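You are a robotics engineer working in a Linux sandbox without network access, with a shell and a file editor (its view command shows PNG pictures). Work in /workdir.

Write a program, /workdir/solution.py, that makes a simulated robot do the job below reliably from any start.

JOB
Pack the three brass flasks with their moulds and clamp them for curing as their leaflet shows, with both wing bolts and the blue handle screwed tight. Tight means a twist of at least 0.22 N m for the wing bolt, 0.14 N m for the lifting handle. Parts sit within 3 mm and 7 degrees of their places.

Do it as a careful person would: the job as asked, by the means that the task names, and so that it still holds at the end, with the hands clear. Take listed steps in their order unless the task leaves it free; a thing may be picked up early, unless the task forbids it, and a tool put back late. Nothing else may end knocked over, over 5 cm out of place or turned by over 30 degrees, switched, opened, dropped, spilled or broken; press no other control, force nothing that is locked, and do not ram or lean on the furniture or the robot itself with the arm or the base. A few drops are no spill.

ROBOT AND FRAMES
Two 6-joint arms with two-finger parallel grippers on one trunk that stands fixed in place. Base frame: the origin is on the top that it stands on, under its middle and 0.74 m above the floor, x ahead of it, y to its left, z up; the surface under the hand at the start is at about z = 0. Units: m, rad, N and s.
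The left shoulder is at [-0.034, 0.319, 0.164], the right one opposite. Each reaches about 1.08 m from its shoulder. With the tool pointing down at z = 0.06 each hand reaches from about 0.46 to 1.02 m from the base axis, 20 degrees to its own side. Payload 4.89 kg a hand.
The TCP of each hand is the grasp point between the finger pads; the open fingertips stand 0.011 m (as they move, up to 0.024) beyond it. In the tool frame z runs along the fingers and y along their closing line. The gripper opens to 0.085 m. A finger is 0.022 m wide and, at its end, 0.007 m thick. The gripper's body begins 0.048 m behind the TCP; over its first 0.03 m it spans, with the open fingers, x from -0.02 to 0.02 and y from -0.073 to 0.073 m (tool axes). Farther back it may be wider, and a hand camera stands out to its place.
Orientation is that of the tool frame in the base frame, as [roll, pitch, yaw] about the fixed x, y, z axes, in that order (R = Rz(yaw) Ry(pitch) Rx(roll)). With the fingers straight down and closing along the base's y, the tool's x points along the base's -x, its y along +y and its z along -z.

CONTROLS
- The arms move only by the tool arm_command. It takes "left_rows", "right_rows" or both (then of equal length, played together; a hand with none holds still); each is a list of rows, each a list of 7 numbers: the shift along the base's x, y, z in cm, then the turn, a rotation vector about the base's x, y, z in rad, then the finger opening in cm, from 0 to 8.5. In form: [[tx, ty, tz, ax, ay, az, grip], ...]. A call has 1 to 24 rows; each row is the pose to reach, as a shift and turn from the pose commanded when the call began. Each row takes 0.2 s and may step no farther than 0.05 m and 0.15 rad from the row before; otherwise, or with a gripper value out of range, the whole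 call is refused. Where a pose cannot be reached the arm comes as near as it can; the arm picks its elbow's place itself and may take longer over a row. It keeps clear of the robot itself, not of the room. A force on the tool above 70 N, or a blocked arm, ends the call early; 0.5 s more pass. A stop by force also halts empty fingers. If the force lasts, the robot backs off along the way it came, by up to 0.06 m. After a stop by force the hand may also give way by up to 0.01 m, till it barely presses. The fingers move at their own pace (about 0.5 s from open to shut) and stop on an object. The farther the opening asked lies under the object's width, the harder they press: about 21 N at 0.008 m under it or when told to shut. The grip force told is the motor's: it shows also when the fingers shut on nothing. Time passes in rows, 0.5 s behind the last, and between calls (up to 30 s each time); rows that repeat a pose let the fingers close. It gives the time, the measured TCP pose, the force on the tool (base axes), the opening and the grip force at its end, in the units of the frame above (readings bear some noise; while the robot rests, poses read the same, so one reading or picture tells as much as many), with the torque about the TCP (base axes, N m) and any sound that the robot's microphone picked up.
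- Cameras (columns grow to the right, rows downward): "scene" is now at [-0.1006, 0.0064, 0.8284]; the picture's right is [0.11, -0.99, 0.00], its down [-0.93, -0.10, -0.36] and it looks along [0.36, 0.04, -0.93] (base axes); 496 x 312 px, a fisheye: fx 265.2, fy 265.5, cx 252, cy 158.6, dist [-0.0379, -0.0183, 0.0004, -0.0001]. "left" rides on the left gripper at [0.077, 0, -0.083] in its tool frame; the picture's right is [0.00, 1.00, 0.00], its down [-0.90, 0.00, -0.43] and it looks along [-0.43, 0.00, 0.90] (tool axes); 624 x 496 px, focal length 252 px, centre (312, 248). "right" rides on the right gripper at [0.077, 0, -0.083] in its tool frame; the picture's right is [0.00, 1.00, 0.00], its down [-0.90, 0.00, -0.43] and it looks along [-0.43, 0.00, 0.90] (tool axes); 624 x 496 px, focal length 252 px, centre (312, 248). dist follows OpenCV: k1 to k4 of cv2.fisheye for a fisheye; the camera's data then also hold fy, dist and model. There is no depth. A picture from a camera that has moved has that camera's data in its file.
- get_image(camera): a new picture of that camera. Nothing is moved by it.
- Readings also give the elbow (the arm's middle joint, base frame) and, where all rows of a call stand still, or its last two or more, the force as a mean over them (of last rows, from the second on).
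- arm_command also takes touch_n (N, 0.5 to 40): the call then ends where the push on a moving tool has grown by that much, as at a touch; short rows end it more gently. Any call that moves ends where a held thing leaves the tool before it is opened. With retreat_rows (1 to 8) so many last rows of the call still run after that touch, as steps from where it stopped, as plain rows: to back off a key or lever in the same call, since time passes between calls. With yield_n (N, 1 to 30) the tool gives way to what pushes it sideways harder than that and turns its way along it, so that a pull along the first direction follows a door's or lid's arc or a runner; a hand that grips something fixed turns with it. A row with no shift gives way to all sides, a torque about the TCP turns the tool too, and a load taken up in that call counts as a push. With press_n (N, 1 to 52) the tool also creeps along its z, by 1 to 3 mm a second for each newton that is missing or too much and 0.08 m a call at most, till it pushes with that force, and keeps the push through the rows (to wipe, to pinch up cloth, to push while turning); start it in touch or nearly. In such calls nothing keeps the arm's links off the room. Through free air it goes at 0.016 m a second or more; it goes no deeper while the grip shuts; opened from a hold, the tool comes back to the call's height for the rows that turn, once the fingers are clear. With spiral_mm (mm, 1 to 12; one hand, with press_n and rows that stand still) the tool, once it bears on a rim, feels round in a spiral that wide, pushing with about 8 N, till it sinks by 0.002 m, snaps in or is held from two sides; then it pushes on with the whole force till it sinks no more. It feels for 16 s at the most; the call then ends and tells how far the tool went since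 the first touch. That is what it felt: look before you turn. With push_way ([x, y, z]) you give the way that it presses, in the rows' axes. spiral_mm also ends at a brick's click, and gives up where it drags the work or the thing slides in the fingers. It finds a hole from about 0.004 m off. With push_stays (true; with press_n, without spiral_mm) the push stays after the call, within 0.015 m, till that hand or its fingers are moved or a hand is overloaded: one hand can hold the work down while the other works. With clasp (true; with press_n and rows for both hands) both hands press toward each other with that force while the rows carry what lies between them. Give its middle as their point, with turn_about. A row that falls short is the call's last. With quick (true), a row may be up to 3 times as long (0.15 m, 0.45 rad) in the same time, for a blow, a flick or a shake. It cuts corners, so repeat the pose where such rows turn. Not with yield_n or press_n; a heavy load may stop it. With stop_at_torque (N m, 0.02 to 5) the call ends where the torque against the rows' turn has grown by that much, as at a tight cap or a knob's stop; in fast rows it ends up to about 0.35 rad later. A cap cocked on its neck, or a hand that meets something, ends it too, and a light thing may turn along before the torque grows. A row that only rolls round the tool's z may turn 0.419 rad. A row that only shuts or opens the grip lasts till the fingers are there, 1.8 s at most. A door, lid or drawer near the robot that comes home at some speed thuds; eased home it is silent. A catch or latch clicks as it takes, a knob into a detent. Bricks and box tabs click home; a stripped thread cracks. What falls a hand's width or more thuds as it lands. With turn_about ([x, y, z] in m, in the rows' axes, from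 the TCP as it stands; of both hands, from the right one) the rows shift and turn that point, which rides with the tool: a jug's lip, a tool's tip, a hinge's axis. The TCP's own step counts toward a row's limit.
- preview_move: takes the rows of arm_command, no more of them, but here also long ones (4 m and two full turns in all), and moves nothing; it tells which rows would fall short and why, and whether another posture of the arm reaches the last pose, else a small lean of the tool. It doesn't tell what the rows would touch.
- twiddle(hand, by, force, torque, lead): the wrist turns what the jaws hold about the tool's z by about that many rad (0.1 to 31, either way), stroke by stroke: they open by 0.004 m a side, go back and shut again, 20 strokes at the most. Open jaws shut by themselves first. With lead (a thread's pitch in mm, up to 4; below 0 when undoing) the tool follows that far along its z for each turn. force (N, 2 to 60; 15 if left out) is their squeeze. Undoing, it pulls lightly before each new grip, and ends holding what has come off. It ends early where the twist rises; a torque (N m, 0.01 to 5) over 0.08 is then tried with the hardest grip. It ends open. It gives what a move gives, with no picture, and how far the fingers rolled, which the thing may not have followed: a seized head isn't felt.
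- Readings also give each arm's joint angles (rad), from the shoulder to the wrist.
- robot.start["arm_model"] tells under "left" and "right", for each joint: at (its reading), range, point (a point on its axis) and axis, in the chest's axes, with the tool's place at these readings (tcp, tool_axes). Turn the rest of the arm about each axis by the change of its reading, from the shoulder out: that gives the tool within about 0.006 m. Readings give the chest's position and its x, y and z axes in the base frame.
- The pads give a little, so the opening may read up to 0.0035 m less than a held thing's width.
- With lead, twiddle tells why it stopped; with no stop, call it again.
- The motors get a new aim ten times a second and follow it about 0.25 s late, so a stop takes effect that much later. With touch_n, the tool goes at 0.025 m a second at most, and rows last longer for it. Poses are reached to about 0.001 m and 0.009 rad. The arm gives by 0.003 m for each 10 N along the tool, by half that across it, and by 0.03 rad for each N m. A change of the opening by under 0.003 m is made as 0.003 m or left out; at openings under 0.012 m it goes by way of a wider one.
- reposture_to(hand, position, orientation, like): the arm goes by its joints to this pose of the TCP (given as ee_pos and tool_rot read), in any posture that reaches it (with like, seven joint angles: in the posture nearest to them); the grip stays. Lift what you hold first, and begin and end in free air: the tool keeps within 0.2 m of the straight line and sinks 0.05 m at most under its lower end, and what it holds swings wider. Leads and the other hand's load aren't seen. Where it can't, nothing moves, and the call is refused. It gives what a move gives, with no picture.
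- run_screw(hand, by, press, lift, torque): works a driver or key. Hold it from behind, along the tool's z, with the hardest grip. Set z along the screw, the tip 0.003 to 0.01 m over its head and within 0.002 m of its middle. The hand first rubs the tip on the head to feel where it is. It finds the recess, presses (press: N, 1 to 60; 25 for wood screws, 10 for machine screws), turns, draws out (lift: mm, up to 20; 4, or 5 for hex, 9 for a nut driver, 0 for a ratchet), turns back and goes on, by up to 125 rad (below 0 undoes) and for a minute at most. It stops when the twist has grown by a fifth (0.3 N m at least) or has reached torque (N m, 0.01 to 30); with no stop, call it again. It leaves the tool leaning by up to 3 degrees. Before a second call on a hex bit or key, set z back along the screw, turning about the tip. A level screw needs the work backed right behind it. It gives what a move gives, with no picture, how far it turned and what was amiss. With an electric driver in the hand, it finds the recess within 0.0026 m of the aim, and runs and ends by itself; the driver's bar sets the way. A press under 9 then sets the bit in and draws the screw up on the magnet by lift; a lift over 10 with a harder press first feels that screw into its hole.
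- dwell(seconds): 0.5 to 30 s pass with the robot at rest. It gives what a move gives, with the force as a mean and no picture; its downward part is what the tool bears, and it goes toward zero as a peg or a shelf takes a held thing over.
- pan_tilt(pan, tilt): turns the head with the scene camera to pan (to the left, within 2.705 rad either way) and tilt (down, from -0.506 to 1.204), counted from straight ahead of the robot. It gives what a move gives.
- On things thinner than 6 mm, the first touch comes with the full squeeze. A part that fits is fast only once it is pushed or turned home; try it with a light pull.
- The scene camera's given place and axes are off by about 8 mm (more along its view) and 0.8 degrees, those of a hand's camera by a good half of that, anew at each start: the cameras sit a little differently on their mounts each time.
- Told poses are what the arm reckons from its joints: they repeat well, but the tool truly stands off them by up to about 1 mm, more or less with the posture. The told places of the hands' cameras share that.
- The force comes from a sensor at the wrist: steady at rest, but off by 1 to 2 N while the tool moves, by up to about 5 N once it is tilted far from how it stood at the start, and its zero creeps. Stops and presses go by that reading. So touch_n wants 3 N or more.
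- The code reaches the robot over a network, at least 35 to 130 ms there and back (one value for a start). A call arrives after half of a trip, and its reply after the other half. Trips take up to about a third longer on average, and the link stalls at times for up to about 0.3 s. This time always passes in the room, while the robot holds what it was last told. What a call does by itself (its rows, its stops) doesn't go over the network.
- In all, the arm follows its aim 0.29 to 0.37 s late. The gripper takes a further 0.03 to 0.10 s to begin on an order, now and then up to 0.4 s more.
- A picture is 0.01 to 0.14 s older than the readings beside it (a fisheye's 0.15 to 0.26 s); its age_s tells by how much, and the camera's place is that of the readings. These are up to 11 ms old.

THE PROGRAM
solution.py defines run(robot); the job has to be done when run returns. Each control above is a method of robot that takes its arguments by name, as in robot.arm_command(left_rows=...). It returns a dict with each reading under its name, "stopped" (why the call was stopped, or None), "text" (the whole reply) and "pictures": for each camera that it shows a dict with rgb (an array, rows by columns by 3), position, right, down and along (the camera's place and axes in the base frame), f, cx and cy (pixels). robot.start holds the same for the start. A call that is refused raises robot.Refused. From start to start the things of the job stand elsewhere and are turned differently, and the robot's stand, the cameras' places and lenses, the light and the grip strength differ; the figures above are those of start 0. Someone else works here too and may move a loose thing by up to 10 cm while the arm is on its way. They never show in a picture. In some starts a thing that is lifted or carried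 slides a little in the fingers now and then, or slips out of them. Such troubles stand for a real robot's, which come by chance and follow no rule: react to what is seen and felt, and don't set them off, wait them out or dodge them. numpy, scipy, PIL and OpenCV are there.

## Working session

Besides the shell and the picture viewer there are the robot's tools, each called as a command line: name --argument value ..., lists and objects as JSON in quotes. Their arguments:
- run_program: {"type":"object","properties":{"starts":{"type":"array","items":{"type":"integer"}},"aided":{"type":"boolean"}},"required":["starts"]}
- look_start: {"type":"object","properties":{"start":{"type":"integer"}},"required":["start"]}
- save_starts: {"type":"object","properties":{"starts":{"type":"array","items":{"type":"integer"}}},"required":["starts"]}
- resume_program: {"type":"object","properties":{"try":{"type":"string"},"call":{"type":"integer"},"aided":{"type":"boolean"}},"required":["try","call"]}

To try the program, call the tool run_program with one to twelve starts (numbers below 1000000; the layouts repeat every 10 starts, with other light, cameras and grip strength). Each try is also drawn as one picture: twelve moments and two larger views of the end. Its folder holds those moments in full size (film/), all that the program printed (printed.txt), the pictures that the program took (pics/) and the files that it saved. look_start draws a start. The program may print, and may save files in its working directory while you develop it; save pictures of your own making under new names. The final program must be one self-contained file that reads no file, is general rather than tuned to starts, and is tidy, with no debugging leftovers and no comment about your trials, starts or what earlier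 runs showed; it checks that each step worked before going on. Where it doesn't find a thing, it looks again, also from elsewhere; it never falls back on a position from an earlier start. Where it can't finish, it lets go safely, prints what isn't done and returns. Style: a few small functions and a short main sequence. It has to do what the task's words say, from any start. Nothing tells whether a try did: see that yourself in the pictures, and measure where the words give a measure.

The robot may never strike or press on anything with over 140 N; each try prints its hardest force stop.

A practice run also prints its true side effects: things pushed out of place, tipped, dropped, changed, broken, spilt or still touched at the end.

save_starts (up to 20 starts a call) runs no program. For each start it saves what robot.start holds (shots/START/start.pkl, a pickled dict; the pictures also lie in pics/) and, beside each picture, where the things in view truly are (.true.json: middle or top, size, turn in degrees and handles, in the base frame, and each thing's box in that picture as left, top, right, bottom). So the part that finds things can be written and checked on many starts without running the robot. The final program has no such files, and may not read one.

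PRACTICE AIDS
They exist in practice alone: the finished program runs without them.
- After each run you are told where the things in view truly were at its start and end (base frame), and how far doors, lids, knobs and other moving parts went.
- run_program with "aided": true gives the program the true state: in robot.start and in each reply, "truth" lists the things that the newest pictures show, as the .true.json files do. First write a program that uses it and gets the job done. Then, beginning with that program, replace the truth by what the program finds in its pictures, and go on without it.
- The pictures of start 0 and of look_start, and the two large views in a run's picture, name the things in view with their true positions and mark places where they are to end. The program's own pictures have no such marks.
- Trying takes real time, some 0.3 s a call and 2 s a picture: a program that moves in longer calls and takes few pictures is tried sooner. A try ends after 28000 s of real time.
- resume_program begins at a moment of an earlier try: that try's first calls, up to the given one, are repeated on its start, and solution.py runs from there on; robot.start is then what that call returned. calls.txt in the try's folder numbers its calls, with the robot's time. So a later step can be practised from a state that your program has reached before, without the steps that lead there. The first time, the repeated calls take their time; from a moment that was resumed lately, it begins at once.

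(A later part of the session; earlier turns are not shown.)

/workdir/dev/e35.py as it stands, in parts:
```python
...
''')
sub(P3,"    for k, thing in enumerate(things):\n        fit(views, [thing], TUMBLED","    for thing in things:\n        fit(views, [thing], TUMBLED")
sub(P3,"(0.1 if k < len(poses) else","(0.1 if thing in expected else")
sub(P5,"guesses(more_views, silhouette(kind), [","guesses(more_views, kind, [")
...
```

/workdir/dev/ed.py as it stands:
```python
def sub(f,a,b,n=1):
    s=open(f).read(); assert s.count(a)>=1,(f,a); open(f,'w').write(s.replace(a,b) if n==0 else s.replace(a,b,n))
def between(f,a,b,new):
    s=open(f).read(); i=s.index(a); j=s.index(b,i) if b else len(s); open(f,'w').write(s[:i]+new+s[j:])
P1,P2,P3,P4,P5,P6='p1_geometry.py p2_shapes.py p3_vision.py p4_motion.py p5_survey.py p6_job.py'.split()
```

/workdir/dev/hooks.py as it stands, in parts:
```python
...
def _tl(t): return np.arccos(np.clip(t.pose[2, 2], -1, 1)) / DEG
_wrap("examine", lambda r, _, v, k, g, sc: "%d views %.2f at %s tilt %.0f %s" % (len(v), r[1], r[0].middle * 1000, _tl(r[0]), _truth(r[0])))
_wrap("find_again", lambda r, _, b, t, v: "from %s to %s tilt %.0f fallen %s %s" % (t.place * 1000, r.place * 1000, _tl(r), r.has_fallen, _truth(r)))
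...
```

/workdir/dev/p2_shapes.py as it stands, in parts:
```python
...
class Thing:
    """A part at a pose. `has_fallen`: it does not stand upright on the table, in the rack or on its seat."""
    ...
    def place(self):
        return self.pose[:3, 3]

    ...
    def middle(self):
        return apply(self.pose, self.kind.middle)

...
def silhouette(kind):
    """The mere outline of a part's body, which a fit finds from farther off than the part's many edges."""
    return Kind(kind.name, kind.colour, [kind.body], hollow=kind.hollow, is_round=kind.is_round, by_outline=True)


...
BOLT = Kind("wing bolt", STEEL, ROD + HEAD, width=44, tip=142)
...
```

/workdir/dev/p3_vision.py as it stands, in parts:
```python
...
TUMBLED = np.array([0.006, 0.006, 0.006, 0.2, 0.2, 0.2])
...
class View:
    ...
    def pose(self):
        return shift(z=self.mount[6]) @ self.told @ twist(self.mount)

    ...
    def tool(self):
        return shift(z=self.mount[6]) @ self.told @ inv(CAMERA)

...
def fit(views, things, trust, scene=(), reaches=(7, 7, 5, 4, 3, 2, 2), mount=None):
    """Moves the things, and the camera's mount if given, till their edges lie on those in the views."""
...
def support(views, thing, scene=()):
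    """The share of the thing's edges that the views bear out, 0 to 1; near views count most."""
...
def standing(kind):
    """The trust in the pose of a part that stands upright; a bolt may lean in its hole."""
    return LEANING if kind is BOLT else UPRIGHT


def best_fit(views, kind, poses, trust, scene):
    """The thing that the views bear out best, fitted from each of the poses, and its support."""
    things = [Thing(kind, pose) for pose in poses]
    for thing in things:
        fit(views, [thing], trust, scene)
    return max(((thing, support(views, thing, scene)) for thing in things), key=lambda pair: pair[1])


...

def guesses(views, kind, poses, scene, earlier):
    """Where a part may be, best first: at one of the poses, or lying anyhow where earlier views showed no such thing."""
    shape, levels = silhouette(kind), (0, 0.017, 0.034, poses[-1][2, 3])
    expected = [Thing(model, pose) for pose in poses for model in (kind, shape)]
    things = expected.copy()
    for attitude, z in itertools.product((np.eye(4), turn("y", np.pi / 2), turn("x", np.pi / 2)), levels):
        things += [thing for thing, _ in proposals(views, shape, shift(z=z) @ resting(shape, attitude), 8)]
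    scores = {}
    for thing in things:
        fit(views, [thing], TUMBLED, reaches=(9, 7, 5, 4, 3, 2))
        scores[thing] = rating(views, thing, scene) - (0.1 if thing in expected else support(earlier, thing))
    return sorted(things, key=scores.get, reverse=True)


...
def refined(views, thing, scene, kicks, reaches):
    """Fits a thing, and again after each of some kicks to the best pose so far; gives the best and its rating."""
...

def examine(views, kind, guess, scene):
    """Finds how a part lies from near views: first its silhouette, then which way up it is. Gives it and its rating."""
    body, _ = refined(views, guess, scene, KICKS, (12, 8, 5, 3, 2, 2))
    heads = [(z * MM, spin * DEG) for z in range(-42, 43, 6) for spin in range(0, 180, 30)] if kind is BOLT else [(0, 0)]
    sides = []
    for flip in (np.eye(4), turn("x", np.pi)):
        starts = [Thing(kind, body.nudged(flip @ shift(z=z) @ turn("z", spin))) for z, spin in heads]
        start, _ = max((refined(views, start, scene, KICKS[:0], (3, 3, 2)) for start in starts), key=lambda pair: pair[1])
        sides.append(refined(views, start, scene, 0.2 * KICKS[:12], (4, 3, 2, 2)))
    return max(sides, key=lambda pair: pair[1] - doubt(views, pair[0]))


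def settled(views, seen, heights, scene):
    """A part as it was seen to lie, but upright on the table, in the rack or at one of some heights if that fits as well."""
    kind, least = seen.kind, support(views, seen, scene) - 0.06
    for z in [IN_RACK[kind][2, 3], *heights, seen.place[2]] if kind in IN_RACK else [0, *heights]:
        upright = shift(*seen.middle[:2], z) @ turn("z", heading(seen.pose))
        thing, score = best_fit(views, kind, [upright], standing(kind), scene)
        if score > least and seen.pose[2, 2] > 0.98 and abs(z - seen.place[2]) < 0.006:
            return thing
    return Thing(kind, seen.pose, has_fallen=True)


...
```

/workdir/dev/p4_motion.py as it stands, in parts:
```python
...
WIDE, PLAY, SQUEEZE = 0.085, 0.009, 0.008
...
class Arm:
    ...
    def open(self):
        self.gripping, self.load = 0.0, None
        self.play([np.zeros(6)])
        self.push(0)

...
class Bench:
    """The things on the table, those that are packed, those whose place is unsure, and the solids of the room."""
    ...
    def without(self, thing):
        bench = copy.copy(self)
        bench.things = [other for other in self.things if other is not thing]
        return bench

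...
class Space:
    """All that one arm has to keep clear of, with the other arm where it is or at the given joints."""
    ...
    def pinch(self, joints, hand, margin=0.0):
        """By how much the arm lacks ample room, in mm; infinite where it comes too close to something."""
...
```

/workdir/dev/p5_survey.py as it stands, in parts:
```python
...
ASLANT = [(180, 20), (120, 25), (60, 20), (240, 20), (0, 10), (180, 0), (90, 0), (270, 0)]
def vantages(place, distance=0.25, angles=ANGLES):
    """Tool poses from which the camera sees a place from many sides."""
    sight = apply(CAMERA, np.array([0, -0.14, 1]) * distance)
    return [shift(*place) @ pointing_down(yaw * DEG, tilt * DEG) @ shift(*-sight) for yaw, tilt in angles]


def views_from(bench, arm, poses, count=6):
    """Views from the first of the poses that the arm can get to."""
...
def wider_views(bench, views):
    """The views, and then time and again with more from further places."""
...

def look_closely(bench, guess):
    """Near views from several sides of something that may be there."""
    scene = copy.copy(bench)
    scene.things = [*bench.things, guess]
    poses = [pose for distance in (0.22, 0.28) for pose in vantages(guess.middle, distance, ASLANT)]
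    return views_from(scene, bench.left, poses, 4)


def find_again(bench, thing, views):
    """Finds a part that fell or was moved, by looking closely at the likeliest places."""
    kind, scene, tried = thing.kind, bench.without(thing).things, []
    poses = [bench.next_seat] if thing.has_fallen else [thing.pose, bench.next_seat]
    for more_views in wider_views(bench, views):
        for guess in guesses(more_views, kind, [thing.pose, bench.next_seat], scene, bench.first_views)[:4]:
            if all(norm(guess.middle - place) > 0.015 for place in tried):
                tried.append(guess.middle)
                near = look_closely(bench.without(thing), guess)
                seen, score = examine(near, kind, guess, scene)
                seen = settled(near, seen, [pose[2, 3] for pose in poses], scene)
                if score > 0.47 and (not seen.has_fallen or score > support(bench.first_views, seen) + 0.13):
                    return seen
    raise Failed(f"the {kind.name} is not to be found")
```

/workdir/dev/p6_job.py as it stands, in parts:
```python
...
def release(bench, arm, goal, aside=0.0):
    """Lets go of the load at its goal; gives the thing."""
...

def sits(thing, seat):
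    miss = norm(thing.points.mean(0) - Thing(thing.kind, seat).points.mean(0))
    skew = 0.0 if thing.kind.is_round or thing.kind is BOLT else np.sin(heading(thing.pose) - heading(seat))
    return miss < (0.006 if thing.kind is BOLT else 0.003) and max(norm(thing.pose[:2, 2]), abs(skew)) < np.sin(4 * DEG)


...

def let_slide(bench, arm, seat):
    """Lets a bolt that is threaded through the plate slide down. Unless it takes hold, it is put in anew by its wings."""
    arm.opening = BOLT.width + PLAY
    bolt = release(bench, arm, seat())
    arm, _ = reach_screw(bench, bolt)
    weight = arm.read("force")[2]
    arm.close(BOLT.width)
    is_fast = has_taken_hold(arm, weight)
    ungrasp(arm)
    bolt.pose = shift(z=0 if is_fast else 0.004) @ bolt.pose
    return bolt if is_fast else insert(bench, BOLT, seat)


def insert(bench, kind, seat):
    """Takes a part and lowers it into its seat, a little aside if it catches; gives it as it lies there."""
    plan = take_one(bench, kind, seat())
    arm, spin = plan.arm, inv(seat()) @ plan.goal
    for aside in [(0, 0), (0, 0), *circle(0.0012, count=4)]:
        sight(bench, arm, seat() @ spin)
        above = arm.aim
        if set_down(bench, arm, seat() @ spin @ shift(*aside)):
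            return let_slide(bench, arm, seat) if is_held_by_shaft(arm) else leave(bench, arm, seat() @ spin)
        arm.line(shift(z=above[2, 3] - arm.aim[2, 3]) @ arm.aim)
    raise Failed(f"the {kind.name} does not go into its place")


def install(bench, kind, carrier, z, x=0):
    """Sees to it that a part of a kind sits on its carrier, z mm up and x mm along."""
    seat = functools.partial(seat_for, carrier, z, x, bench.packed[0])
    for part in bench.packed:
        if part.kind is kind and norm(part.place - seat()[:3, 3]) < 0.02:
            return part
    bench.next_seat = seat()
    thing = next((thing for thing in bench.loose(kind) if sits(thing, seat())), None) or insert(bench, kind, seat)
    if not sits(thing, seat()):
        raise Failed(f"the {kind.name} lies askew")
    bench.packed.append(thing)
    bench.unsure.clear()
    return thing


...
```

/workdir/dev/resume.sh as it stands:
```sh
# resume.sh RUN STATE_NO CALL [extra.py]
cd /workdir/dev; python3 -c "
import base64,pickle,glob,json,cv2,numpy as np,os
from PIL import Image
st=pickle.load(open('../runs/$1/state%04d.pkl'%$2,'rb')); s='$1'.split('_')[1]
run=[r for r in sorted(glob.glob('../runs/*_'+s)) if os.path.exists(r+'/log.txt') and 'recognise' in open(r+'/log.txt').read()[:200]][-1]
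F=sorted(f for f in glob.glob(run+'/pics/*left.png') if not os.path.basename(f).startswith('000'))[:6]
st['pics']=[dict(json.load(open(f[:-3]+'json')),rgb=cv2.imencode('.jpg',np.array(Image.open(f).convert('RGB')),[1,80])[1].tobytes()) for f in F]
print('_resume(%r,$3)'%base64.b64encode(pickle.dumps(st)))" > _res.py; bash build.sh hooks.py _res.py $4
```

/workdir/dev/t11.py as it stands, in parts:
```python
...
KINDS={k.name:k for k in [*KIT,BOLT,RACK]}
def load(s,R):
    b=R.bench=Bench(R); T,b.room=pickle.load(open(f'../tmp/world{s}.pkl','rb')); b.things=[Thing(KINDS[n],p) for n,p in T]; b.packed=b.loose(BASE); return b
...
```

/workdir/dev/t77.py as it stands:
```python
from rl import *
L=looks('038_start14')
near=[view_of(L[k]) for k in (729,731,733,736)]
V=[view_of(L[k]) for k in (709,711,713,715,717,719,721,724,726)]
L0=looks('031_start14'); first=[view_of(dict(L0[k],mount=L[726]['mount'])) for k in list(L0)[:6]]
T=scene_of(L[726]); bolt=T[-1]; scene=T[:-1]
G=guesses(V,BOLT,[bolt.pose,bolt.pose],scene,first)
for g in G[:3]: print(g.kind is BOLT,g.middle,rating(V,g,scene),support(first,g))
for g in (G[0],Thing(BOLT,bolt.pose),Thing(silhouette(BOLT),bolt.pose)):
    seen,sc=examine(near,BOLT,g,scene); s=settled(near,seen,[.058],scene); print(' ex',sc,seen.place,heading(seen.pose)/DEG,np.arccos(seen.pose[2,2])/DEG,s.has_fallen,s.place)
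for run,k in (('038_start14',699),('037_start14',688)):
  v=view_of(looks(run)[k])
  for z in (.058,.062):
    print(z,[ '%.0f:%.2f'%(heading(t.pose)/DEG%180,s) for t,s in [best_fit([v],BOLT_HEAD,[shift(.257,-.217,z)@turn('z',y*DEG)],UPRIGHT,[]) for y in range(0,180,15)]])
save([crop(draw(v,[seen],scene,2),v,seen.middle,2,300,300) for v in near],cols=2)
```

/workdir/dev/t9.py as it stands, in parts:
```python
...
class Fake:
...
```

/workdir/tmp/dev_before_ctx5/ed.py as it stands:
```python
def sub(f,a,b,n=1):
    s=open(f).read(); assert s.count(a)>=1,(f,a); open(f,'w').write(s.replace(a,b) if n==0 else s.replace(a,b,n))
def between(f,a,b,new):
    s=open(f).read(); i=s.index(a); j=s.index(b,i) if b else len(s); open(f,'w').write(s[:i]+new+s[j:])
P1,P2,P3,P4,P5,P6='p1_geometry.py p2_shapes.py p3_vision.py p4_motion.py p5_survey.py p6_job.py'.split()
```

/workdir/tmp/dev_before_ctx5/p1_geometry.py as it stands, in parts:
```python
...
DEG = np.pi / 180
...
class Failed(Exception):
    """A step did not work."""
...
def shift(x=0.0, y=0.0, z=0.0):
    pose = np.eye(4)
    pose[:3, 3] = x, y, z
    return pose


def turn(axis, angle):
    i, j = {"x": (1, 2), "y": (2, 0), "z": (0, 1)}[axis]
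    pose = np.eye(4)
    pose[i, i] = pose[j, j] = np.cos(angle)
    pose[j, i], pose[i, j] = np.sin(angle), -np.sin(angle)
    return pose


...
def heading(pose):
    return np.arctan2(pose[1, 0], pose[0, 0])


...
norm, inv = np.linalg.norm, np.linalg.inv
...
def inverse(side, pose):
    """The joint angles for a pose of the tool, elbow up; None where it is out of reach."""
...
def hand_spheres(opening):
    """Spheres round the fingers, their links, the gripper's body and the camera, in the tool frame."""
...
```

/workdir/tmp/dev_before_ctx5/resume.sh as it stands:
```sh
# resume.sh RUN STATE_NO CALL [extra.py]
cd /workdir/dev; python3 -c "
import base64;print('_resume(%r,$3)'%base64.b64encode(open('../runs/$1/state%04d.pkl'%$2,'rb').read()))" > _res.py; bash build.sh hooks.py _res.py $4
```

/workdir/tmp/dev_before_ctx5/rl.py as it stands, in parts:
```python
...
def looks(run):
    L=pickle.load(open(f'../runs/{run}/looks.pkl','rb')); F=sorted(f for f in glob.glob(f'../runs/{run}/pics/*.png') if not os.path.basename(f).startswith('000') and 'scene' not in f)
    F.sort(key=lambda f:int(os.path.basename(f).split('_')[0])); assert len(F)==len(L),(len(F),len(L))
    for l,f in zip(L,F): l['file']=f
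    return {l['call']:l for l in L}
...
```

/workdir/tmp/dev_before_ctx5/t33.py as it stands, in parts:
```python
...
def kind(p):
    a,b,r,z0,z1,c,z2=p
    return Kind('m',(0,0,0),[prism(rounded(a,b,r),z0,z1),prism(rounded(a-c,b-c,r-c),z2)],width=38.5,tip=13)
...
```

View /workdir/tmp/v.png

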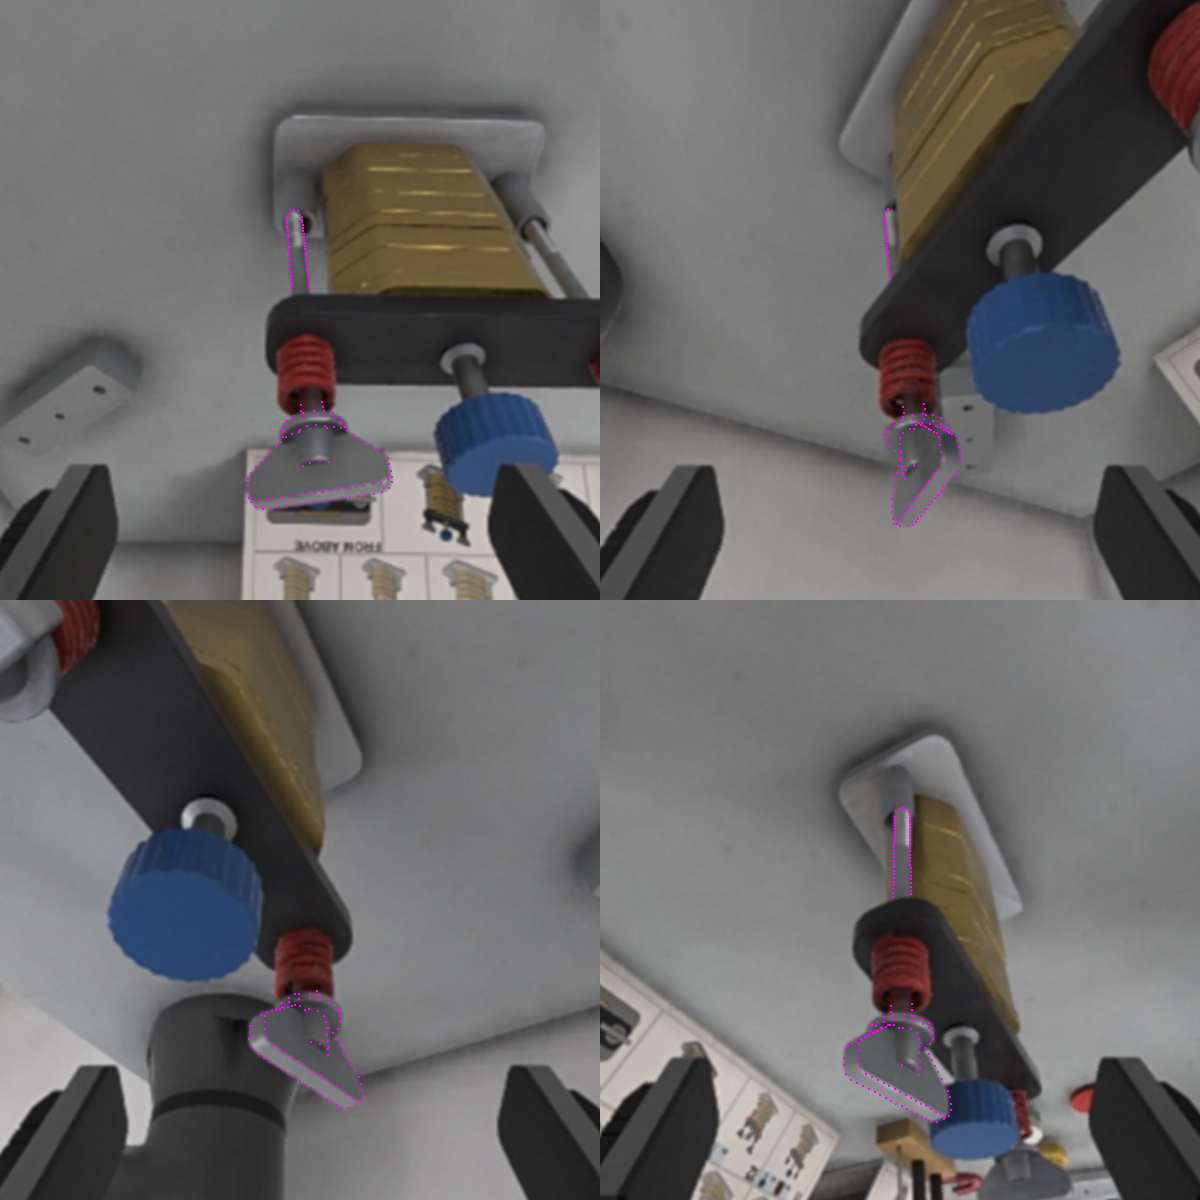

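```bash
cd /workdir/dev; cat > e38.py <<'E'
from ed import *
between(P6,'def let_slide(bench, arm, seat):','def insert(','''def let_slide(bench, arm, seat):
    """Lets a bolt that is threaded through the plate sink between the opening fingers; how it lands has to be seen."""
    arm.opening = BOLT.width + PLAY
    release(bench, arm, seat)
    raise Failed("the wing bolt had to be let slide down")


''')
sub(P6,"let_slide(bench, arm, seat) if","let_slide(bench, arm, seat()) if")
sub(P6,"def sits(thing, seat):","def sits(thing, seat, tolerance=0.003):")
sub(P6,"miss < (0.006 if thing.kind is BOLT else 0.003) and","miss < tolerance and")
sub(P6,"    if not sits(thing, seat()):","    if not sits(thing, seat(), 0.006 if kind is BOLT else 0.003):")
sub(P3,"body, _ = refined(views, guess, scene,","body, _ = refined(views, Thing(silhouette(kind), guess.pose), scene,")
sub(P3,'''        upright = shift(*seen.middle[:2], z) @ turn("z", heading(seen.pose))
        thing, score = best_fit(views, kind, [upright], standing(kind), scene)
''','''        upright, leaning = shift(*seen.middle[:2], z) @ turn("z", heading(seen.pose)), shift(z=z - seen.place[2]) @ seen.pose
        thing, score = best_fit(views, kind, [leaning if kind is BOLT else upright], standing(kind), scene)
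''')
E
python3 e38.py; python3 t77.py | head -6; bash resume.sh 035_start14 666 665
```

```text
True [ 0.2565 -0.2185  0.1216] 0.2938810243393949 0.19357682678349378
True [ 0.2565 -0.2185  0.1216] 0.2938810243393949 0.19357682678349378
False [ 0.2257 -0.156   0.0129] 0.5465524702696911 0.36713393421340607
 ex 0.6033003324909204 [ 0.2522 -0.2199  0.0622] -167.88421039075973 3.910050396412177 False [ 0.2522 -0.2199  0.0622]
 ex 0.6016371532546674 [ 0.2522 -0.2199  0.0622] -167.93178520504114 3.891590478064849 False [ 0.2522 -0.22    0.0622]
 ex 0.6016371532546674 [ 0.2522 -0.2199  0.0622] -167.93178520504114 3.891590478064849 False [ 0.2522 -0.22    0.0622]
1843 ../solution.py
```

resume_program --try "035_start14" --call 665 --aided true

```text
start 14: the program ran to its end; ended at 2156 s after 277 calls; force stops 0; side effects: none; picture: runs/039_start14/film.png
truly, at the start (base frame, m): flask clamp base middle [0.258, -0.157, 0.031], turned -91.0 degrees; lower flask half middle [0.161, -0.101, 0.015], turned -90.0 degrees; bridge mould middle [0.439, 0.028, 0.013], turned -80.0 degrees; upper flask half middle [0.185, -0.312, 0.009], turned -84.0 degrees; flask lid middle [0.261, -0.456, 0.006], turned -97.0 degrees; lower flask half middle [0.253, 0.006, 0.015], turned -88.0 degrees; bridge mould middle [0.409, 0.109, 0.013], turned -89.0 degrees; upper flask half middle [0.334, -0.312, 0.009], turned -91.0 degrees; flask lid middle [0.345, -0.451, 0.006], turned -92.0 degrees; lower flask half middle [0.365, 0.004, 0.015], turned -99.0 degrees; bridge mould middle [0.168, 0.08, 0.013], turned -96.0 degrees; upper flask half middle [0.46, -0.119, 0.009], turned -88.0 degrees; flask lid middle [0.483, -0.229, 0.006], turned -90.0 degrees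; pressure plate middle [0.384, -0.153, 0.01], turned -96.0 degrees; clamp spring middle [0.446, -0.035, 0.013], turned -92.0 degrees; clamp spring middle [0.462, 0.133, 0.013], turned -78.0 degrees
truly, at the end (base frame, m): flask clamp base middle [0.258, -0.157, 0.031], turned -91.0 degrees; lower flask half middle [0.26, -0.159, 0.112], turned -92.0 degrees; upper flask half middle [0.258, -0.158, 0.039], turned -91.0 degrees; flask lid middle [0.259, -0.157, 0.051], turned -91.0 degrees; lower flask half middle [0.259, -0.158, 0.026], turned -91.0 degrees; upper flask half middle [0.261, -0.158, 0.125], turned -92.0 degrees; flask lid middle [0.259, -0.158, 0.094], turned -92.0 degrees; lower flask half middle [0.258, -0.158, 0.069], turned -92.0 degrees; upper flask half middle [0.258, -0.158, 0.082], turned -92.0 degrees; flask lid middle [0.26, -0.158, 0.137], turned -91.0 degrees; pressure plate middle [0.259, -0.157, 0.151], turned -91.0 degrees; clamp spring middle [0.257, -0.217, 0.168], turned -99.0 degrees; clamp spring middle [0.26, -0.097, 0.168], turned -80.0 degrees; wing bolt middle [0.259, -0.097, 0.135], turned -1.0 degrees; wing bolt middle [0.256, -0.217, 0.139], turned -77.0 degrees; lifting handle middle [0.259, -0.157, 0.177], turned -50.0 degrees
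Looking again: the wing bolt had to be let slide down.
Looking again: there is no room to take the wing bolt.
Looking again: there is no room to take the wing bolt.
Looking again: there is no room to take the wing bolt.
Looking again: there is no room to take the wing bolt.
Looking again: there is no room to take the wing bolt.
Looking again: there is no room to take the wing bolt.
Looking again: there is no room to take the wing bolt.
Stopped: too many mishaps in one step. Not in place: wing bolt. In place but not tight: wing bolt.
```

```bash
cd /workdir; head -42 runs/039_start14/log.txt | cut -c1-200
```

```text
 665    0.0 tighten handle 0.22 
 665    0.0 == wing bolt
 667 1348.5 refit 0.4 wing bolt+0 s 0.67 moved [ 0.4  0.4 -0.1] err [0.2 0.4 0.7] yaw -8.5 tilt 87
 671 1355.0 take wing bolt left cost 2.1 tilt 24 aside 0 w 0.0075 g 40.8
 675 1362.9 sight_bolt  left  FAILED the right camera cannot be brought to look
 675 1362.9 refit 0.3 pressure plate+3 s 0.55 moved [ 0.1  0.4 -0.4] err [-0.5  0.4 -0.8] yaw -0.2 tilt 0
 677 1368.3 set_down left True miss [ 0.7  0.1 -0.5  0.  -0.   0. ] F [ 1.6 -2.5  0.9]
 679 1371.1 insert  wing bolt  FAILED the wing bolt had to be let slide down
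 679 1371.1 == recover
 703 1415.2 refit 0.3 pressure plate+3 s 0.59 moved [-0.2 -0.4 -0. ] err [-0.8 -0.1 -0.8] yaw -0.3 tilt 0
 712 1453.1 examine wing bolt wing bolt 4 views 0.36 at [650.9 340.   57.6] tilt 53 
 720 1476.6 examine wing bolt wing bolt 4 views 0.37 at [626.7 289.6  80.6] tilt 133 
 731 1505.1 examine wing bolt wing bolt 4 views 0.27 at [ 226.7 -162.1   12.7] tilt 95 
 752 1587.9 examine wing bolt wing bolt 4 views 0.31 at [ 257.3 -205.6   79.3] tilt 5 
 769 1657.5 examine wing bolt wing bolt 4 views 0.37 at [655.2 287.3  73.3] tilt 43 
 778 1683.6 examine wing bolt wing bolt 4 views 0.41 at [594.6 152.3  82.9] tilt 120 
 800 1806.8 examine wing bolt wing bolt 1 views 0.57 at [675.8 302.4  51.9] tilt 129 
 800 1806.8 find_again wing bolt from [ 256.9 -216.8   58. ] to [630.5 279.6  92.5] tilt 129 fallen True 
 800 1806.8 recover [('wing ', [630.0, 280.0, 93.0], 129)]
 800 1806.8 tighten handle 0.22 
 800 1806.8 == wing bolt
 800 1806.8 insert  wing bolt  FAILED there is no room to take the wing bolt
 800 1806.8 == recover
 823 1856.6 refit 0.3 pressure plate+3 s 0.60 moved [-0.  -0.1 -0.1] err [-0.7 -0.1 -0.8] yaw -0.3 tilt 0
 825 1884.3 examine wing bolt wing bolt 1 views 0.48 at [663.4 302.1  49.3] tilt 38 
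 825 1884.3 find_again wing bolt from [630.5 279.6  92.5] to [702.9 298.6  -2.1] tilt 38 fallen True 
 825 1884.3 recover [('wing ', [703.0, 299.0, -2.0], 38)]
 825 1884.3 tighten handle 0.22 
 825 1884.3 == wing bolt
 825 1884.3 insert  wing bolt  FAILED there is no room to take the wing bolt
 825 1884.3 == recover
 848 1933.9 refit 0.3 pressure plate+3 s 0.61 moved [ 0.   0.2 -0. ] err [-0.8  0.  -0.8] yaw -0.3 tilt 0
 850 1961.5 examine wing bolt wing bolt 1 views 0.50 at [643.9 295.2  76.8] tilt 37 
 850 1961.5 find_again wing bolt from [702.9 298.6  -2.1] to [683.1 299.4  25.1] tilt 37 fallen True 
 850 1961.5 recover [('wing ', [683.0, 299.0, 25.0], 37)]
 850 1961.5 tighten handle 0.22 
 850 1961.5 == wing bolt
 850 1961.5 insert  wing bolt  FAILED there is no room to take the wing bolt
 850 1961.5 == recover
 873 2012.5 refit 0.3 pressure plate+3 s 0.58 moved [ 0.1 -0.2  0.1] err [-0.6 -0.1 -0.8] yaw -0.2 tilt 0
 873 2012.5 recover [('wing ', [683.0, 299.0, 25.0], 37)]
 873 2012.5 tighten handle 0.22 
```

```bash
cd /workdir/dev; cat > e39.py <<'E'
from ed import *
between(P3,'def guesses(','    for attitude, z in','''def guesses(views, kind, poses, scene, earlier):
    """Where a part may be, best first: at one of the poses, or lying anyhow where earlier views showed no such thing."""
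    shape, levels = silhouette(kind), (0, 0.017, 0.034, poses[-1][2, 3])
    things = [Thing(shape, pose) for pose in poses]
''')
sub(P3,"    for thing in things:\n        fit(views, [thing], TUMBLED","    for k, thing in enumerate(things):\n        fit(views, [thing], TUMBLED")
sub(P3,"(0.1 if thing in expected else","(0.1 if k < len(poses) else")
sub(P3,"    return sorted(things, key=scores.get, reverse=True)","    return [Thing(kind, thing.pose) for thing in sorted(things, key=scores.get, reverse=True)]")
sub(P3,'''def examine(views, kind, guess, scene):''','''def examine(views, guess, scene):''')
sub(P3,'''    body, _ = refined(views, Thing(silhouette(kind), guess.pose), scene,''','''    kind = guess.kind
    body, _ = refined(views, Thing(silhouette(kind), guess.pose), scene,''')
between(P5,'def look_closely(',None,'''def look_closely(bench, guess):
    """Near views from several sides of something that may be there."""
    scene = copy.copy(bench)
    scene.things = [*bench.things, guess]
    poses = [pose for distance in (0.22, 0.28) for pose in vantages(guess.middle, distance, ASLANT)]
    with contextlib.suppress(NoWay):
        return views_from(scene, bench.left, poses, 4)
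    return []


def confirmed(bench, guess, heights):
    """A part as near views show it to lie where it is guessed; or None. What has fallen cannot have been there before."""
    near = look_closely(bench, guess)
    if len(near) > 1:
        seen, score = examine(near, guess, bench.things)
        seen = settled(near, seen, heights, bench.things)
        if score > 0.47 and (not seen.has_fallen or score > support(bench.first_views, seen) + 0.13):
            return seen


def find_again(bench, thing, views):
    """Finds a part that fell or was moved: at the likeliest place, else where it was or should go, else farther afield."""
    others, poses, tried = bench.without(thing), [thing.pose, bench.next_seat], []
    heights = [pose[2, 3] for pose in poses[int(thing.has_fallen):]]
    for more_views in wider_views(bench, views):
        likely = [guess for guess in guesses(more_views, thing.kind, poses, others.things, bench.first_views)
                  if all((solid @ np.r_[guess.middle, 1]).max() > 0 for solid in bench.room[1:-1])]
        for guess in [*likely[:1], *(Thing(thing.kind, pose) for pose in poses), *likely[1:4]]:
            if all(norm(guess.middle - place) > 0.015 for place in tried):
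                tried.append(guess.middle)
                if seen := confirmed(others, guess, heights):
                    return seen
    raise Failed(f"the {thing.kind.name} is not to be found")
''')
sub('hooks.py','lambda r, _, v, k, g, sc:','lambda r, _, v, g, sc:')
E
python3 e39.py; ls ../runs/039_start14/*.pkl | head -4; sed -n 678,680p ../runs/039_start14/calls.txt; bash resume.sh 039_start14 679 679
```

```text
../runs/039_start14/looks.pkl
../runs/039_start14/state0665.pkl
../runs/039_start14/state0679.pkl
../runs/039_start14/state0800.pkl
678 1369.6 s arm_command
679 1371.1 s arm_command
680 1372.0 s arm_command
1854 ../solution.py
```

resume_program --try "039_start14" --call 679 --aided true

```text
start 14: the program ran to its end; ended at 2505 s after 408 calls; force stops 0; side effects: none; picture: runs/040_start14/film.png
truly, at the start (base frame, m): flask clamp base middle [0.258, -0.157, 0.031], turned -91.0 degrees; lower flask half middle [0.161, -0.101, 0.015], turned -90.0 degrees; bridge mould middle [0.439, 0.028, 0.013], turned -80.0 degrees; upper flask half middle [0.185, -0.312, 0.009], turned -84.0 degrees; flask lid middle [0.261, -0.456, 0.006], turned -97.0 degrees; lower flask half middle [0.253, 0.006, 0.015], turned -88.0 degrees; bridge mould middle [0.409, 0.109, 0.013], turned -89.0 degrees; upper flask half middle [0.334, -0.312, 0.009], turned -91.0 degrees; flask lid middle [0.345, -0.451, 0.006], turned -92.0 degrees; lower flask half middle [0.365, 0.004, 0.015], turned -99.0 degrees; bridge mould middle [0.168, 0.08, 0.013], turned -96.0 degrees; upper flask half middle [0.46, -0.119, 0.009], turned -88.0 degrees; flask lid middle [0.483, -0.229, 0.006], turned -90.0 degrees; pressure plate middle [0.384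, -0.153, 0.01], turned -96.0 degrees; clamp spring middle [0.446, -0.035, 0.013], turned -92.0 degrees; clamp spring middle [0.462, 0.133, 0.013], turned -78.0 degrees
truly, at the end (base frame, m): flask clamp base middle [0.258, -0.157, 0.031], turned -91.0 degrees; lower flask half middle [0.26, -0.158, 0.112], turned -92.0 degrees; upper flask half middle [0.258, -0.158, 0.039], turned -91.0 degrees; flask lid middle [0.259, -0.157, 0.051], turned -91.0 degrees; lower flask half middle [0.259, -0.158, 0.026], turned -91.0 degrees; upper flask half middle [0.26, -0.158, 0.125], turned -92.0 degrees; flask lid middle [0.259, -0.158, 0.094], turned -91.0 degrees; lower flask half middle [0.258, -0.158, 0.069], turned -92.0 degrees; upper flask half middle [0.258, -0.158, 0.082], turned -92.0 degrees; flask lid middle [0.259, -0.157, 0.137], turned -92.0 degrees; pressure plate middle [0.258, -0.157, 0.151], turned -92.0 degrees; clamp spring middle [0.255, -0.216, 0.168], turned -101.0 degrees; clamp spring middle [0.26, -0.096, 0.168], turned -81.0 degrees; wing bolt middle [0.259, -0.097, 0.135], turned 2.0 degrees; wing bolt middle [0.254, -0.217, 0.139], turned 88.0 degrees; lifting handle middle [0.258, -0.157, 0.177], turned -51.0 degrees
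Looking again: resumed.
Looking again: the wing bolt is not to be found.
Looking again: the wing bolt does not go into its place.
Looking again: the left arm fell short.
Looking again: the left arm fell short.
Looking again: the fallen wing bolt had to be laid down anew.
Looking again: the wing bolt had to be let slide down.
Looking again: there is no room to take the wing bolt.
Stopped: too many mishaps in one step. Not in place: wing bolt. In place but not tight: wing bolt.
```

```bash
cd /workdir; head -42 runs/040_start14/log.txt | cut -c1-200
```

```text
 679    0.0 == recover
 704 1416.4 refit 0.3 pressure plate+3 s 0.60 moved [-0.2 -0.4 -0. ] err [-0.8 -0.2 -0.8] yaw -0.2 tilt 0
 715 1457.0 examine wing bolt 4 views 0.29 at [ 227.1 -140.4   16.6] tilt 91 
 725 1490.1 examine wing bolt 4 views 0.29 at [ 260.  -210.5  129.5] tilt 11 err [6.  7.3 2.4] yaw -27.1 tilt 5
 745 1570.3 examine wing bolt 4 views 0.25 at [442.8 246.   53.6] tilt 37 
 762 1641.8 examine wing bolt 4 views 0.33 at [597.5 228.3  40.4] tilt 62 
 772 1671.3 examine wing bolt 4 views 0.31 at [598.4 261.2  14.7] tilt 82 
 794 1757.6 examine wing bolt 4 views 0.28 at [ 225.4 -165.3   14.6] tilt 89 
 810 1829.6 examine wing bolt 4 views 0.33 at [589.8 286.3  65.6] tilt 10 
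 810 1829.6 find_again  wing bolt  FAILED the wing bolt is not to be found
 810 1829.6 recover  FAILED the wing bolt is not to be found
 810 1829.6 == recover
 833 1880.4 refit 0.3 pressure plate+3 s 0.62 moved [-0.1 -0.   0.1] err [-0.7 -0.1 -0.8] yaw -0.2 tilt 0
 844 1919.6 examine wing bolt 4 views 0.27 at [ 227.  -182.4   11.2] tilt 87 
 854 1952.3 examine wing bolt 4 views 0.62 at [ 254.9 -216.2  127.1] tilt 5 err [-0.2  0.3  0.2] yaw -0.2 tilt 5
 854 1952.3 find_again wing bolt from [ 256.9 -216.8   58. ] to [ 249.8 -213.9   62.3] tilt 5 fallen False err [-0.3  0.5  0.2] yaw -0.0 tilt 5
 854 1952.3 recover [('wing ', [250.0, -214.0, 62.0], 5)]
 854 1952.3 tighten handle 0.22 
 854 1952.3 == wing bolt
 856 1968.1 refit 0.5 wing bolt+0 s 0.69 moved [ 0.  -0.3  1.1] err [-0.3  0.2  0.2] yaw 1.1 tilt 5
 860 1975.2 take wing bolt left cost 3.7 tilt 5 aside 0 w 0.0439 g 40.1
 862 1978.6 sight_bolt  left  FAILED the right camera cannot be brought to look
 862 1978.6 refit 0.3 pressure plate+3 s 0.67 moved [-1.   1.4 -0.8] err [-0.7  1.3 -0.8] yaw -0.0 tilt 0
 864 1982.0 set_down left False miss [ -1.4   0.5 102.8  -0.2  -0.   -0.1] F [-0.8  0.5  1.5]
 867 1984.6 sight_bolt  left  FAILED the right camera cannot be brought to look
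 867 1984.6 refit 0.3 pressure plate+3 s 0.65 moved [ 0.3  0.  -0. ] err [-0.4  1.3 -0.8] yaw -0.1 tilt 0
 869 1988.0 set_down left False miss [ -1.6   0.5 103.   -0.2  -0.   -0.1] F [-0.6  0.4  1.1]
 872 1990.5 sight_bolt  left  FAILED the right camera cannot be brought to look
 872 1990.5 refit 0.3 pressure plate+3 s 0.65 moved [-0.2 -0.2  0.2] err [-0.6  1.1 -0.8] yaw 0.1 tilt 0
 874 1993.9 set_down left False miss [ -1.5   2.9 102.8   0.1   0.    0.2] F [-0.9  0.2  1.2]
 877 1996.5 sight_bolt  left  FAILED the right camera cannot be brought to look
 877 1996.5 refit 0.3 pressure plate+3 s 0.67 moved [ 0.1  0.1 -0.1] err [-0.5  1.2 -0.8] yaw 0.0 tilt 0
 879 1999.9 set_down left False miss [ -2.7   1.4 102.9   0.2  -0.1   0.2] F [-1.   0.2  1. ]
 882 2002.5 sight_bolt  left  FAILED the right camera cannot be brought to look
 882 2002.5 refit 0.3 pressure plate+3 s 0.65 moved [-0.  0. -0.] err [-0.5  1.2 -0.8] yaw 0.0 tilt 0
 884 2005.9 set_down left False miss [ -1.4  -1.1 102.9  -0.3   0.   -0.3] F [-0.8  0.8  1.2]
 887 2008.4 sight_bolt  left  FAILED the right camera cannot be brought to look
 887 2008.4 refit 0.3 pressure plate+3 s 0.67 moved [-0.   0.1 -0. ] err [-0.5  1.3 -0.8] yaw -0.0 tilt 0
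 889 2011.9 set_down left False miss [  0.4   1.1 102.6  -0.   -0.    0.1] F [-0.6  0.4  1.2]
 890 2013.0 insert  wing bolt  FAILED the wing bolt does not go into its place
 890 2013.0 == recover
 894 2022.0    ! left  ['heard: thud'] [-0.6, 0.7, 0.5]
```

```bash
cd /workdir/dev; sed -n 43,80p ../runs/040_start14/log.txt | cut -c1-200; cat t10.py; python3 - <<'E'
from rl import *
for run in ('040_start14','039_start14','035_start14'):
  L=looks(run)
  for k,l in L.items():
    if l['load'] and l['side']=='left': print(run,k,l['tool'][:3,3],'head %.0f tilt %.0f'%(heading(l['tool'])/DEG,np.arccos(-l['tool'][2,2])/DEG),inverse('left',l['tool']))
E
```

```text
 895 2023.5 lay_down left 0 at [ 258.  -276.9    0. ] tilt 0
 895 2023.5 put_back left 
 919 2064.9 refit 0.3 pressure plate+3 s 0.62 moved [ 0.2 -0.5 -0.1] err [-0.4  0.7 -0.8] yaw -0.2 tilt 0
 929 2104.5 examine wing bolt 4 views 0.69 at [ 245.8 -342.2    8.3] tilt 87 err [-0.4 -0.1  1. ] yaw -16.0 tilt 87
 929 2104.5 find_again wing bolt from [ 258.  -276.9    0. ] to [ 257.1 -278.3    4.5] tilt 87 fallen True err [-0.4 -0.1  1. ] yaw -16.0 tilt 87
 929 2104.5 recover [('wing ', [257.0, -278.0, 4.0], 87)]
 929 2104.5 tighten handle 0.22 
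 929 2104.5 == wing bolt
 931 2122.2    ! left  ["left hand out of reach, approached as far as the arm can: row 2 (row 2: the arm would meet the robot's body; short by 0.031 m and 0.017 rad)"] [-0.9, -0.3, 0.6]
 931 2122.2    play failed: the left arm fell short miss [-11.   15.8  94.3  -2.5   0.4   0.3] F [-0.9 -0.3  0.6] at [ 232.  -341.5  177.2] q [1.23, 1.06, 0.34, 1.08, 1.75, -0.48] 
 931 2122.2 take  wing bolt  FAILED the left arm fell short
 931 2122.2 insert  wing bolt  FAILED the left arm fell short
 931 2122.2 == recover
 955 2165.1 refit 0.3 pressure plate+3 s 0.59 moved [-0.1 -0.2 -0. ] err [-0.6  0.6 -0.8] yaw -0.2 tilt 0
 955 2165.1 recover [('wing ', [257.0, -278.0, 4.0], 87)]
 955 2165.1 tighten handle 0.22 
 955 2165.1 == wing bolt
 958 2176.3    ! left  ["left hand out of reach, approached as far as the arm can: row 2 (row 2: the arm would meet the robot's body; short by 0.031 m and 0.017 rad)"] [-0.6, -0.2, 0.5]
 958 2176.3    play failed: the left arm fell short miss [-11.2  15.6  94.4  -2.6   0.2   0.7] F [-0.6 -0.2  0.5] at [ 231.8 -341.7  177.3] q [1.23, 1.06, 0.35, 1.08, 1.75, 2.67] 
 958 2176.3 take  wing bolt  FAILED the left arm fell short
 958 2176.3 insert  wing bolt  FAILED the left arm fell short
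 958 2176.3 == recover
 983 2220.1 refit 0.3 pressure plate+3 s 0.60 moved [ 0.1 -0.2 -0.1] err [-0.5  0.5 -0.8] yaw -0.3 tilt 0
 983 2220.1 recover [('wing ', [257.0, -278.0, 4.0], 87)]
 983 2220.1 tighten handle 0.22 
 983 2220.1 == wing bolt
 985 2225.9 refit 0.4 wing bolt+0 s 0.67 moved [0.5 0.6 0.1] err [0.1 0.6 1. ] yaw -16.9 tilt 87
 989 2232.6 take wing bolt left cost 0.6 tilt 6 aside 0 w 0.0071 g 40.9
 994 2242.8 lay_down left at [419.1 -31.8  10.7] tilt 90
 994 2242.8 insert  wing bolt  FAILED the fallen wing bolt had to be laid down anew
 994 2242.8 == recover
1016 2282.9 refit 0.3 pressure plate+3 s 0.59 moved [0.  0.1 0. ] err [-0.4  0.6 -0.7] yaw -0.2 tilt 0
1027 2328.9 examine wing bolt 4 views 0.69 at [420.7 -97.    8.1] tilt 87 err [-0.5  0.9  0.8] yaw -34.1 tilt 87
1027 2328.9 find_again wing bolt from [419.1 -31.8  10.7] to [421.6 -32.1   4.1] tilt 87 fallen True err [-0.5  0.9  0.8] yaw -34.1 tilt 87
1027 2328.9 recover [('wing ', [422.0, -32.0, 4.0], 87)]
1027 2328.9 tighten handle 0.22 
1027 2328.9 == wing bolt
1030 2353.1 refit 0.4 wing bolt+0 s 0.70 moved [ 0.2 -0.2 -0.1] err [-0.3  0.8  0.7] yaw -33.5 tilt 87
from t9 import *
def why(sp,q,h):
    if q is None: print('unreachable'); return
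    tool,links=forward(sp.side,q); hand=carried(tool,h); own=np.vstack([hand,links])
    H=np.maximum(sp.solids[...,:3]@own[:,:3].T+sp.solids[...,3:],0); g=np.hypot(H[:,:20].max(1),H[:,20:].max(1))/own[:,3]
    i,j=np.unravel_index(g.argmin(),g.shape); a=apart(own,sp.spheres)/own[:,3]; c=apart(hand,np.vstack([sp.pedestal,links[:20]]))/hand[:,3]
    k=a.argmin(); print('solid',i,'sphere',j,'of',len(hand),own[j],'%.2f'%g.min(),'| spheres %.2f'%a.min(),own[k],sp.spheres[(cdist(own[k:k+1,:3],sp.spheres[:,:3])-sp.spheres[:,3]).argmin()],'| self %.2f'%c.min())
if __name__=='__main__':
    b=Bench(Fake(0)); travel(b,b.left,OVERVIEW[0]); sp=Space(b,b.right); h=b.right.hand
    for f in np.linspace(0,1,5): why(sp,READY*(1-f)+f*REST['right'],h)
040_start14 862 [ 0.2571 -0.2169  0.3601] head -91 tilt 0 [1.0675 0.3928 1.0628 1.4592 1.5684 2.6175]
040_start14 867 [ 0.2571 -0.2169  0.3606] head -91 tilt 0 [1.0673 0.393  1.0611 1.4577 1.5683 2.6163]
040_start14 872 [ 0.2576 -0.2163  0.3605] head -91 tilt 0 [1.0677 0.3961 1.0555 1.4498 1.5723 2.6232]
040_start14 877 [ 0.2571 -0.2171  0.3607] head -91 tilt 0 [1.069  0.3979 1.0524 1.4484 1.5723 2.6242]
040_start14 882 [ 0.2572 -0.2167  0.3604] head -91 tilt 0 [1.0664 0.3913 1.0644 1.4606 1.5665 2.6132]
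040_start14 887 [ 0.2571 -0.2167  0.3606] head -91 tilt 0 [1.068  0.3957 1.0563 1.4512 1.5705 2.6213]
040_start14 1038 [ 0.2379 -0.2164  0.3043] head -1 tilt 62 [ 1.4148  0.4111  1.6041  2.3387  2.6288 -1.9368]
039_start14 675 [ 0.2384 -0.2169  0.3032] head -1 tilt 63 [ 1.4158  0.4165  1.6037  2.3416  2.6382 -1.9328]
035_start14 676 [ 0.239  -0.2171  0.3036] head -1 tilt 63 [ 1.4148  0.4164  1.6015  2.3386  2.6366 -1.9326]
035_start14 721 [ 0.2755 -0.2171  0.3036] head 179 tilt 63 [0.8057 0.8254 0.6345 0.5208 0.8928 0.4286]
035_start14 786 [ 0.2382 -0.2164  0.304 ] head 179 tilt 63 [1.416  0.4143 1.6068 2.3485 2.6379 1.2042]
035_start14 832 [ 0.2387 -0.2161  0.3035] head 179 tilt 63 [1.4149 0.4141 1.6059 2.3432 2.6361 1.2045]
035_start14 880 [ 0.2391 -0.216   0.3036] head 179 tilt 63 [1.4142 0.4137 1.6069 2.3466 2.6356 1.2016]
```

```bash
cd /workdir/dev; sed -n 1,40p t9.py | cut -c1-220; cat > t78.py <<'E'
from rl import *
def bench_of(run,state):
    st=pickle.load(open(f'../runs/{run}/state{state:04d}.pkl','rb')); R=Fake(4); b=R.bench=Bench(R)
    b.things=[Thing(KINDS[n],p,f) for (n,p),f in zip(st['things'],st['fallen'])]; b.packed=[b.things[i] for i in st['packed']]; b.room=st['room']; return b,R
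if __name__=='__main__':
  for run,st,k in (('040_start14',854,862),('040_start14',854,1038),('040_start14',854,-862)):
    b,R=bench_of(run,st); l=looks(run)[abs(k)]; b.things.pop(); tool=l['tool']@turn('z',np.pi*(k<0))
    b.left.load=Thing(BOLT,l['load'][1]); b.left.gripping=l['opening']; q=inverse('left',tool); sp=Space(b,b.right,q); foot=(tool@b.left.load.pose)[:3,3]
    for d in (.3,.36,.42):
        ang=[(heading(tool)/DEG+w*y,t) for y in (90,120,60,140,40) for w in (1,-1) for t in (55,40,25)]
        r=[(round(a[0]-heading(tool)/DEG),a[1],[m for m in (-.002,.012) if sp.pinch(inverse('right',p),hand_spheres(WIDE),m)<np.inf]) for a,p in zip(ang,vantages(foot,d,ang))]
        print(k,d,[(a,t,len(m)) for a,t,m in r if m])
E
python3 t78.py
```

```text
import os; os.environ['PARTS']='p1_geometry p2_shapes p3_vision p4_motion p5_survey p6_job'
from lib import *
class Fake:
    def __init__(s,start):
        s.start=dict(pickle.load(open(f'../shots/{start}/start.pkl','rb'))); s.start.pop('pictures',None); s.r=dict(s.start); s.t=0; s.cmd={}
        for side in('left','right'):
            P=shift(*s.r[side+'_ee_pos']); P[:3,:3]=Rotation.from_euler('xyz',s.r[side+'_tool_rot']).as_matrix(); s.cmd[side]=P
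    def arm_command(s,**kw):
        for side in('left','right'):
            if side+'_rows' in kw:
                rows=np.array(kw[side+'_rows']); assert len(rows)<=24; P=[s.cmd[side]]+[moved(s.cmd[side],r[:6]/[100,100,100,1,1,1]) for r in rows]
                for a,b in zip(P,P[1:]): d=offset(a,b); assert norm(d[:3])<.05 and (norm(d[3:])<.15 or norm(d[3:5])<1e-3),d
                P=s.cmd[side]=P[-1]; q=inverse(side,P); assert q is not None
                s.r.update({side+'_ee_pos':P[:3,3],side+'_tool_rot':Rotation.from_matrix(P[:3,:3]).as_euler('xyz'),side+'_joint angles':np.insert(q,2,0),side+'_grip_width':rows[-1,6]/100+(.008 if s.bench and getattr(s.be
        return dict(s.r)
    bench=None
    def get_image(s,camera): return {'pictures':{camera:s.pics.pop(0) if s.pics else s.blank}}
if __name__=='__main__':
  W={}; _l=Arm.look
  def lk(a): v=_l(a); a.bias[:]=0; a.aim=a.pose; return v
  Arm.look=lk; _p=Arm.play
  def pl(a,*x,**k): a.aim=a.pose; return _p(a,*x,**k)
  _s=Arm.sweep
  def sw(a,*x): a.aim=a.pose; return _s(a,*x)
  Arm.sweep=sw
  for s in map(int,sys.argv[1:]):
    L=pickle.load(open(f'../runs/006_start{s}/log.pkl','rb')); R=Fake(s); R.pics=[r['pictures']['left'] for t,r in L if t in('survey','calib')]; R.blank=R.pics[-1]; b=Bench(R); t0=time.time()
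    cal=calibrate
    def calibrate(bench,arm,views=()):
        if arm.side=='left': cal(bench,arm,views); print(' left t %.0f'%R.t,end='')
        else: rest(bench,bench.left); print(' right views',len(views_from(bench,arm,vantages(bench.packed[0].place),9)),end='')
    survey(b); calibrate=cal
    T=true_things(s); KEY={'base':'base','lower half':'lower','upper half':'upper','lid':'lid','pressure plate':'plate'}
    err=[min(norm(np.array(t['centre'][:2])-th.place[:2]) for t in T if KEY[th.kind.name] in t['name'])*1000 for th in b.things if th.kind.name in KEY]
    print('\n',s,len(b.things),'mount',(b.left.mount*1000).round(1),'err %.1f/%.1f'%(np.mean(err),max(err)),'wall,board,others',[round(float(np.abs(r[:20,3]).min()),3) for r in b.room[1:]],b.room[2][3].round(3),'t %.0f c
    pickle.dump(([(t.kind.name,t.pose) for t in b.things],b.room),open(f'../tmp/world{s}.pkl','wb'))
862 0.3 [(60, 25, 1), (-140, 55, 1), (40, 25, 1)]
862 0.36 [(60, 25, 2)]
862 0.42 [(60, 25, 1)]
1038 0.3 []
1038 0.36 [(90, 25, 1)]
1038 0.42 []
-862 0.3 [(-120, 25, 1), (-140, 25, 1), (40, 55, 1)]
-862 0.36 [(-120, 25, 2)]
-862 0.42 [(-120, 25, 1)]
```

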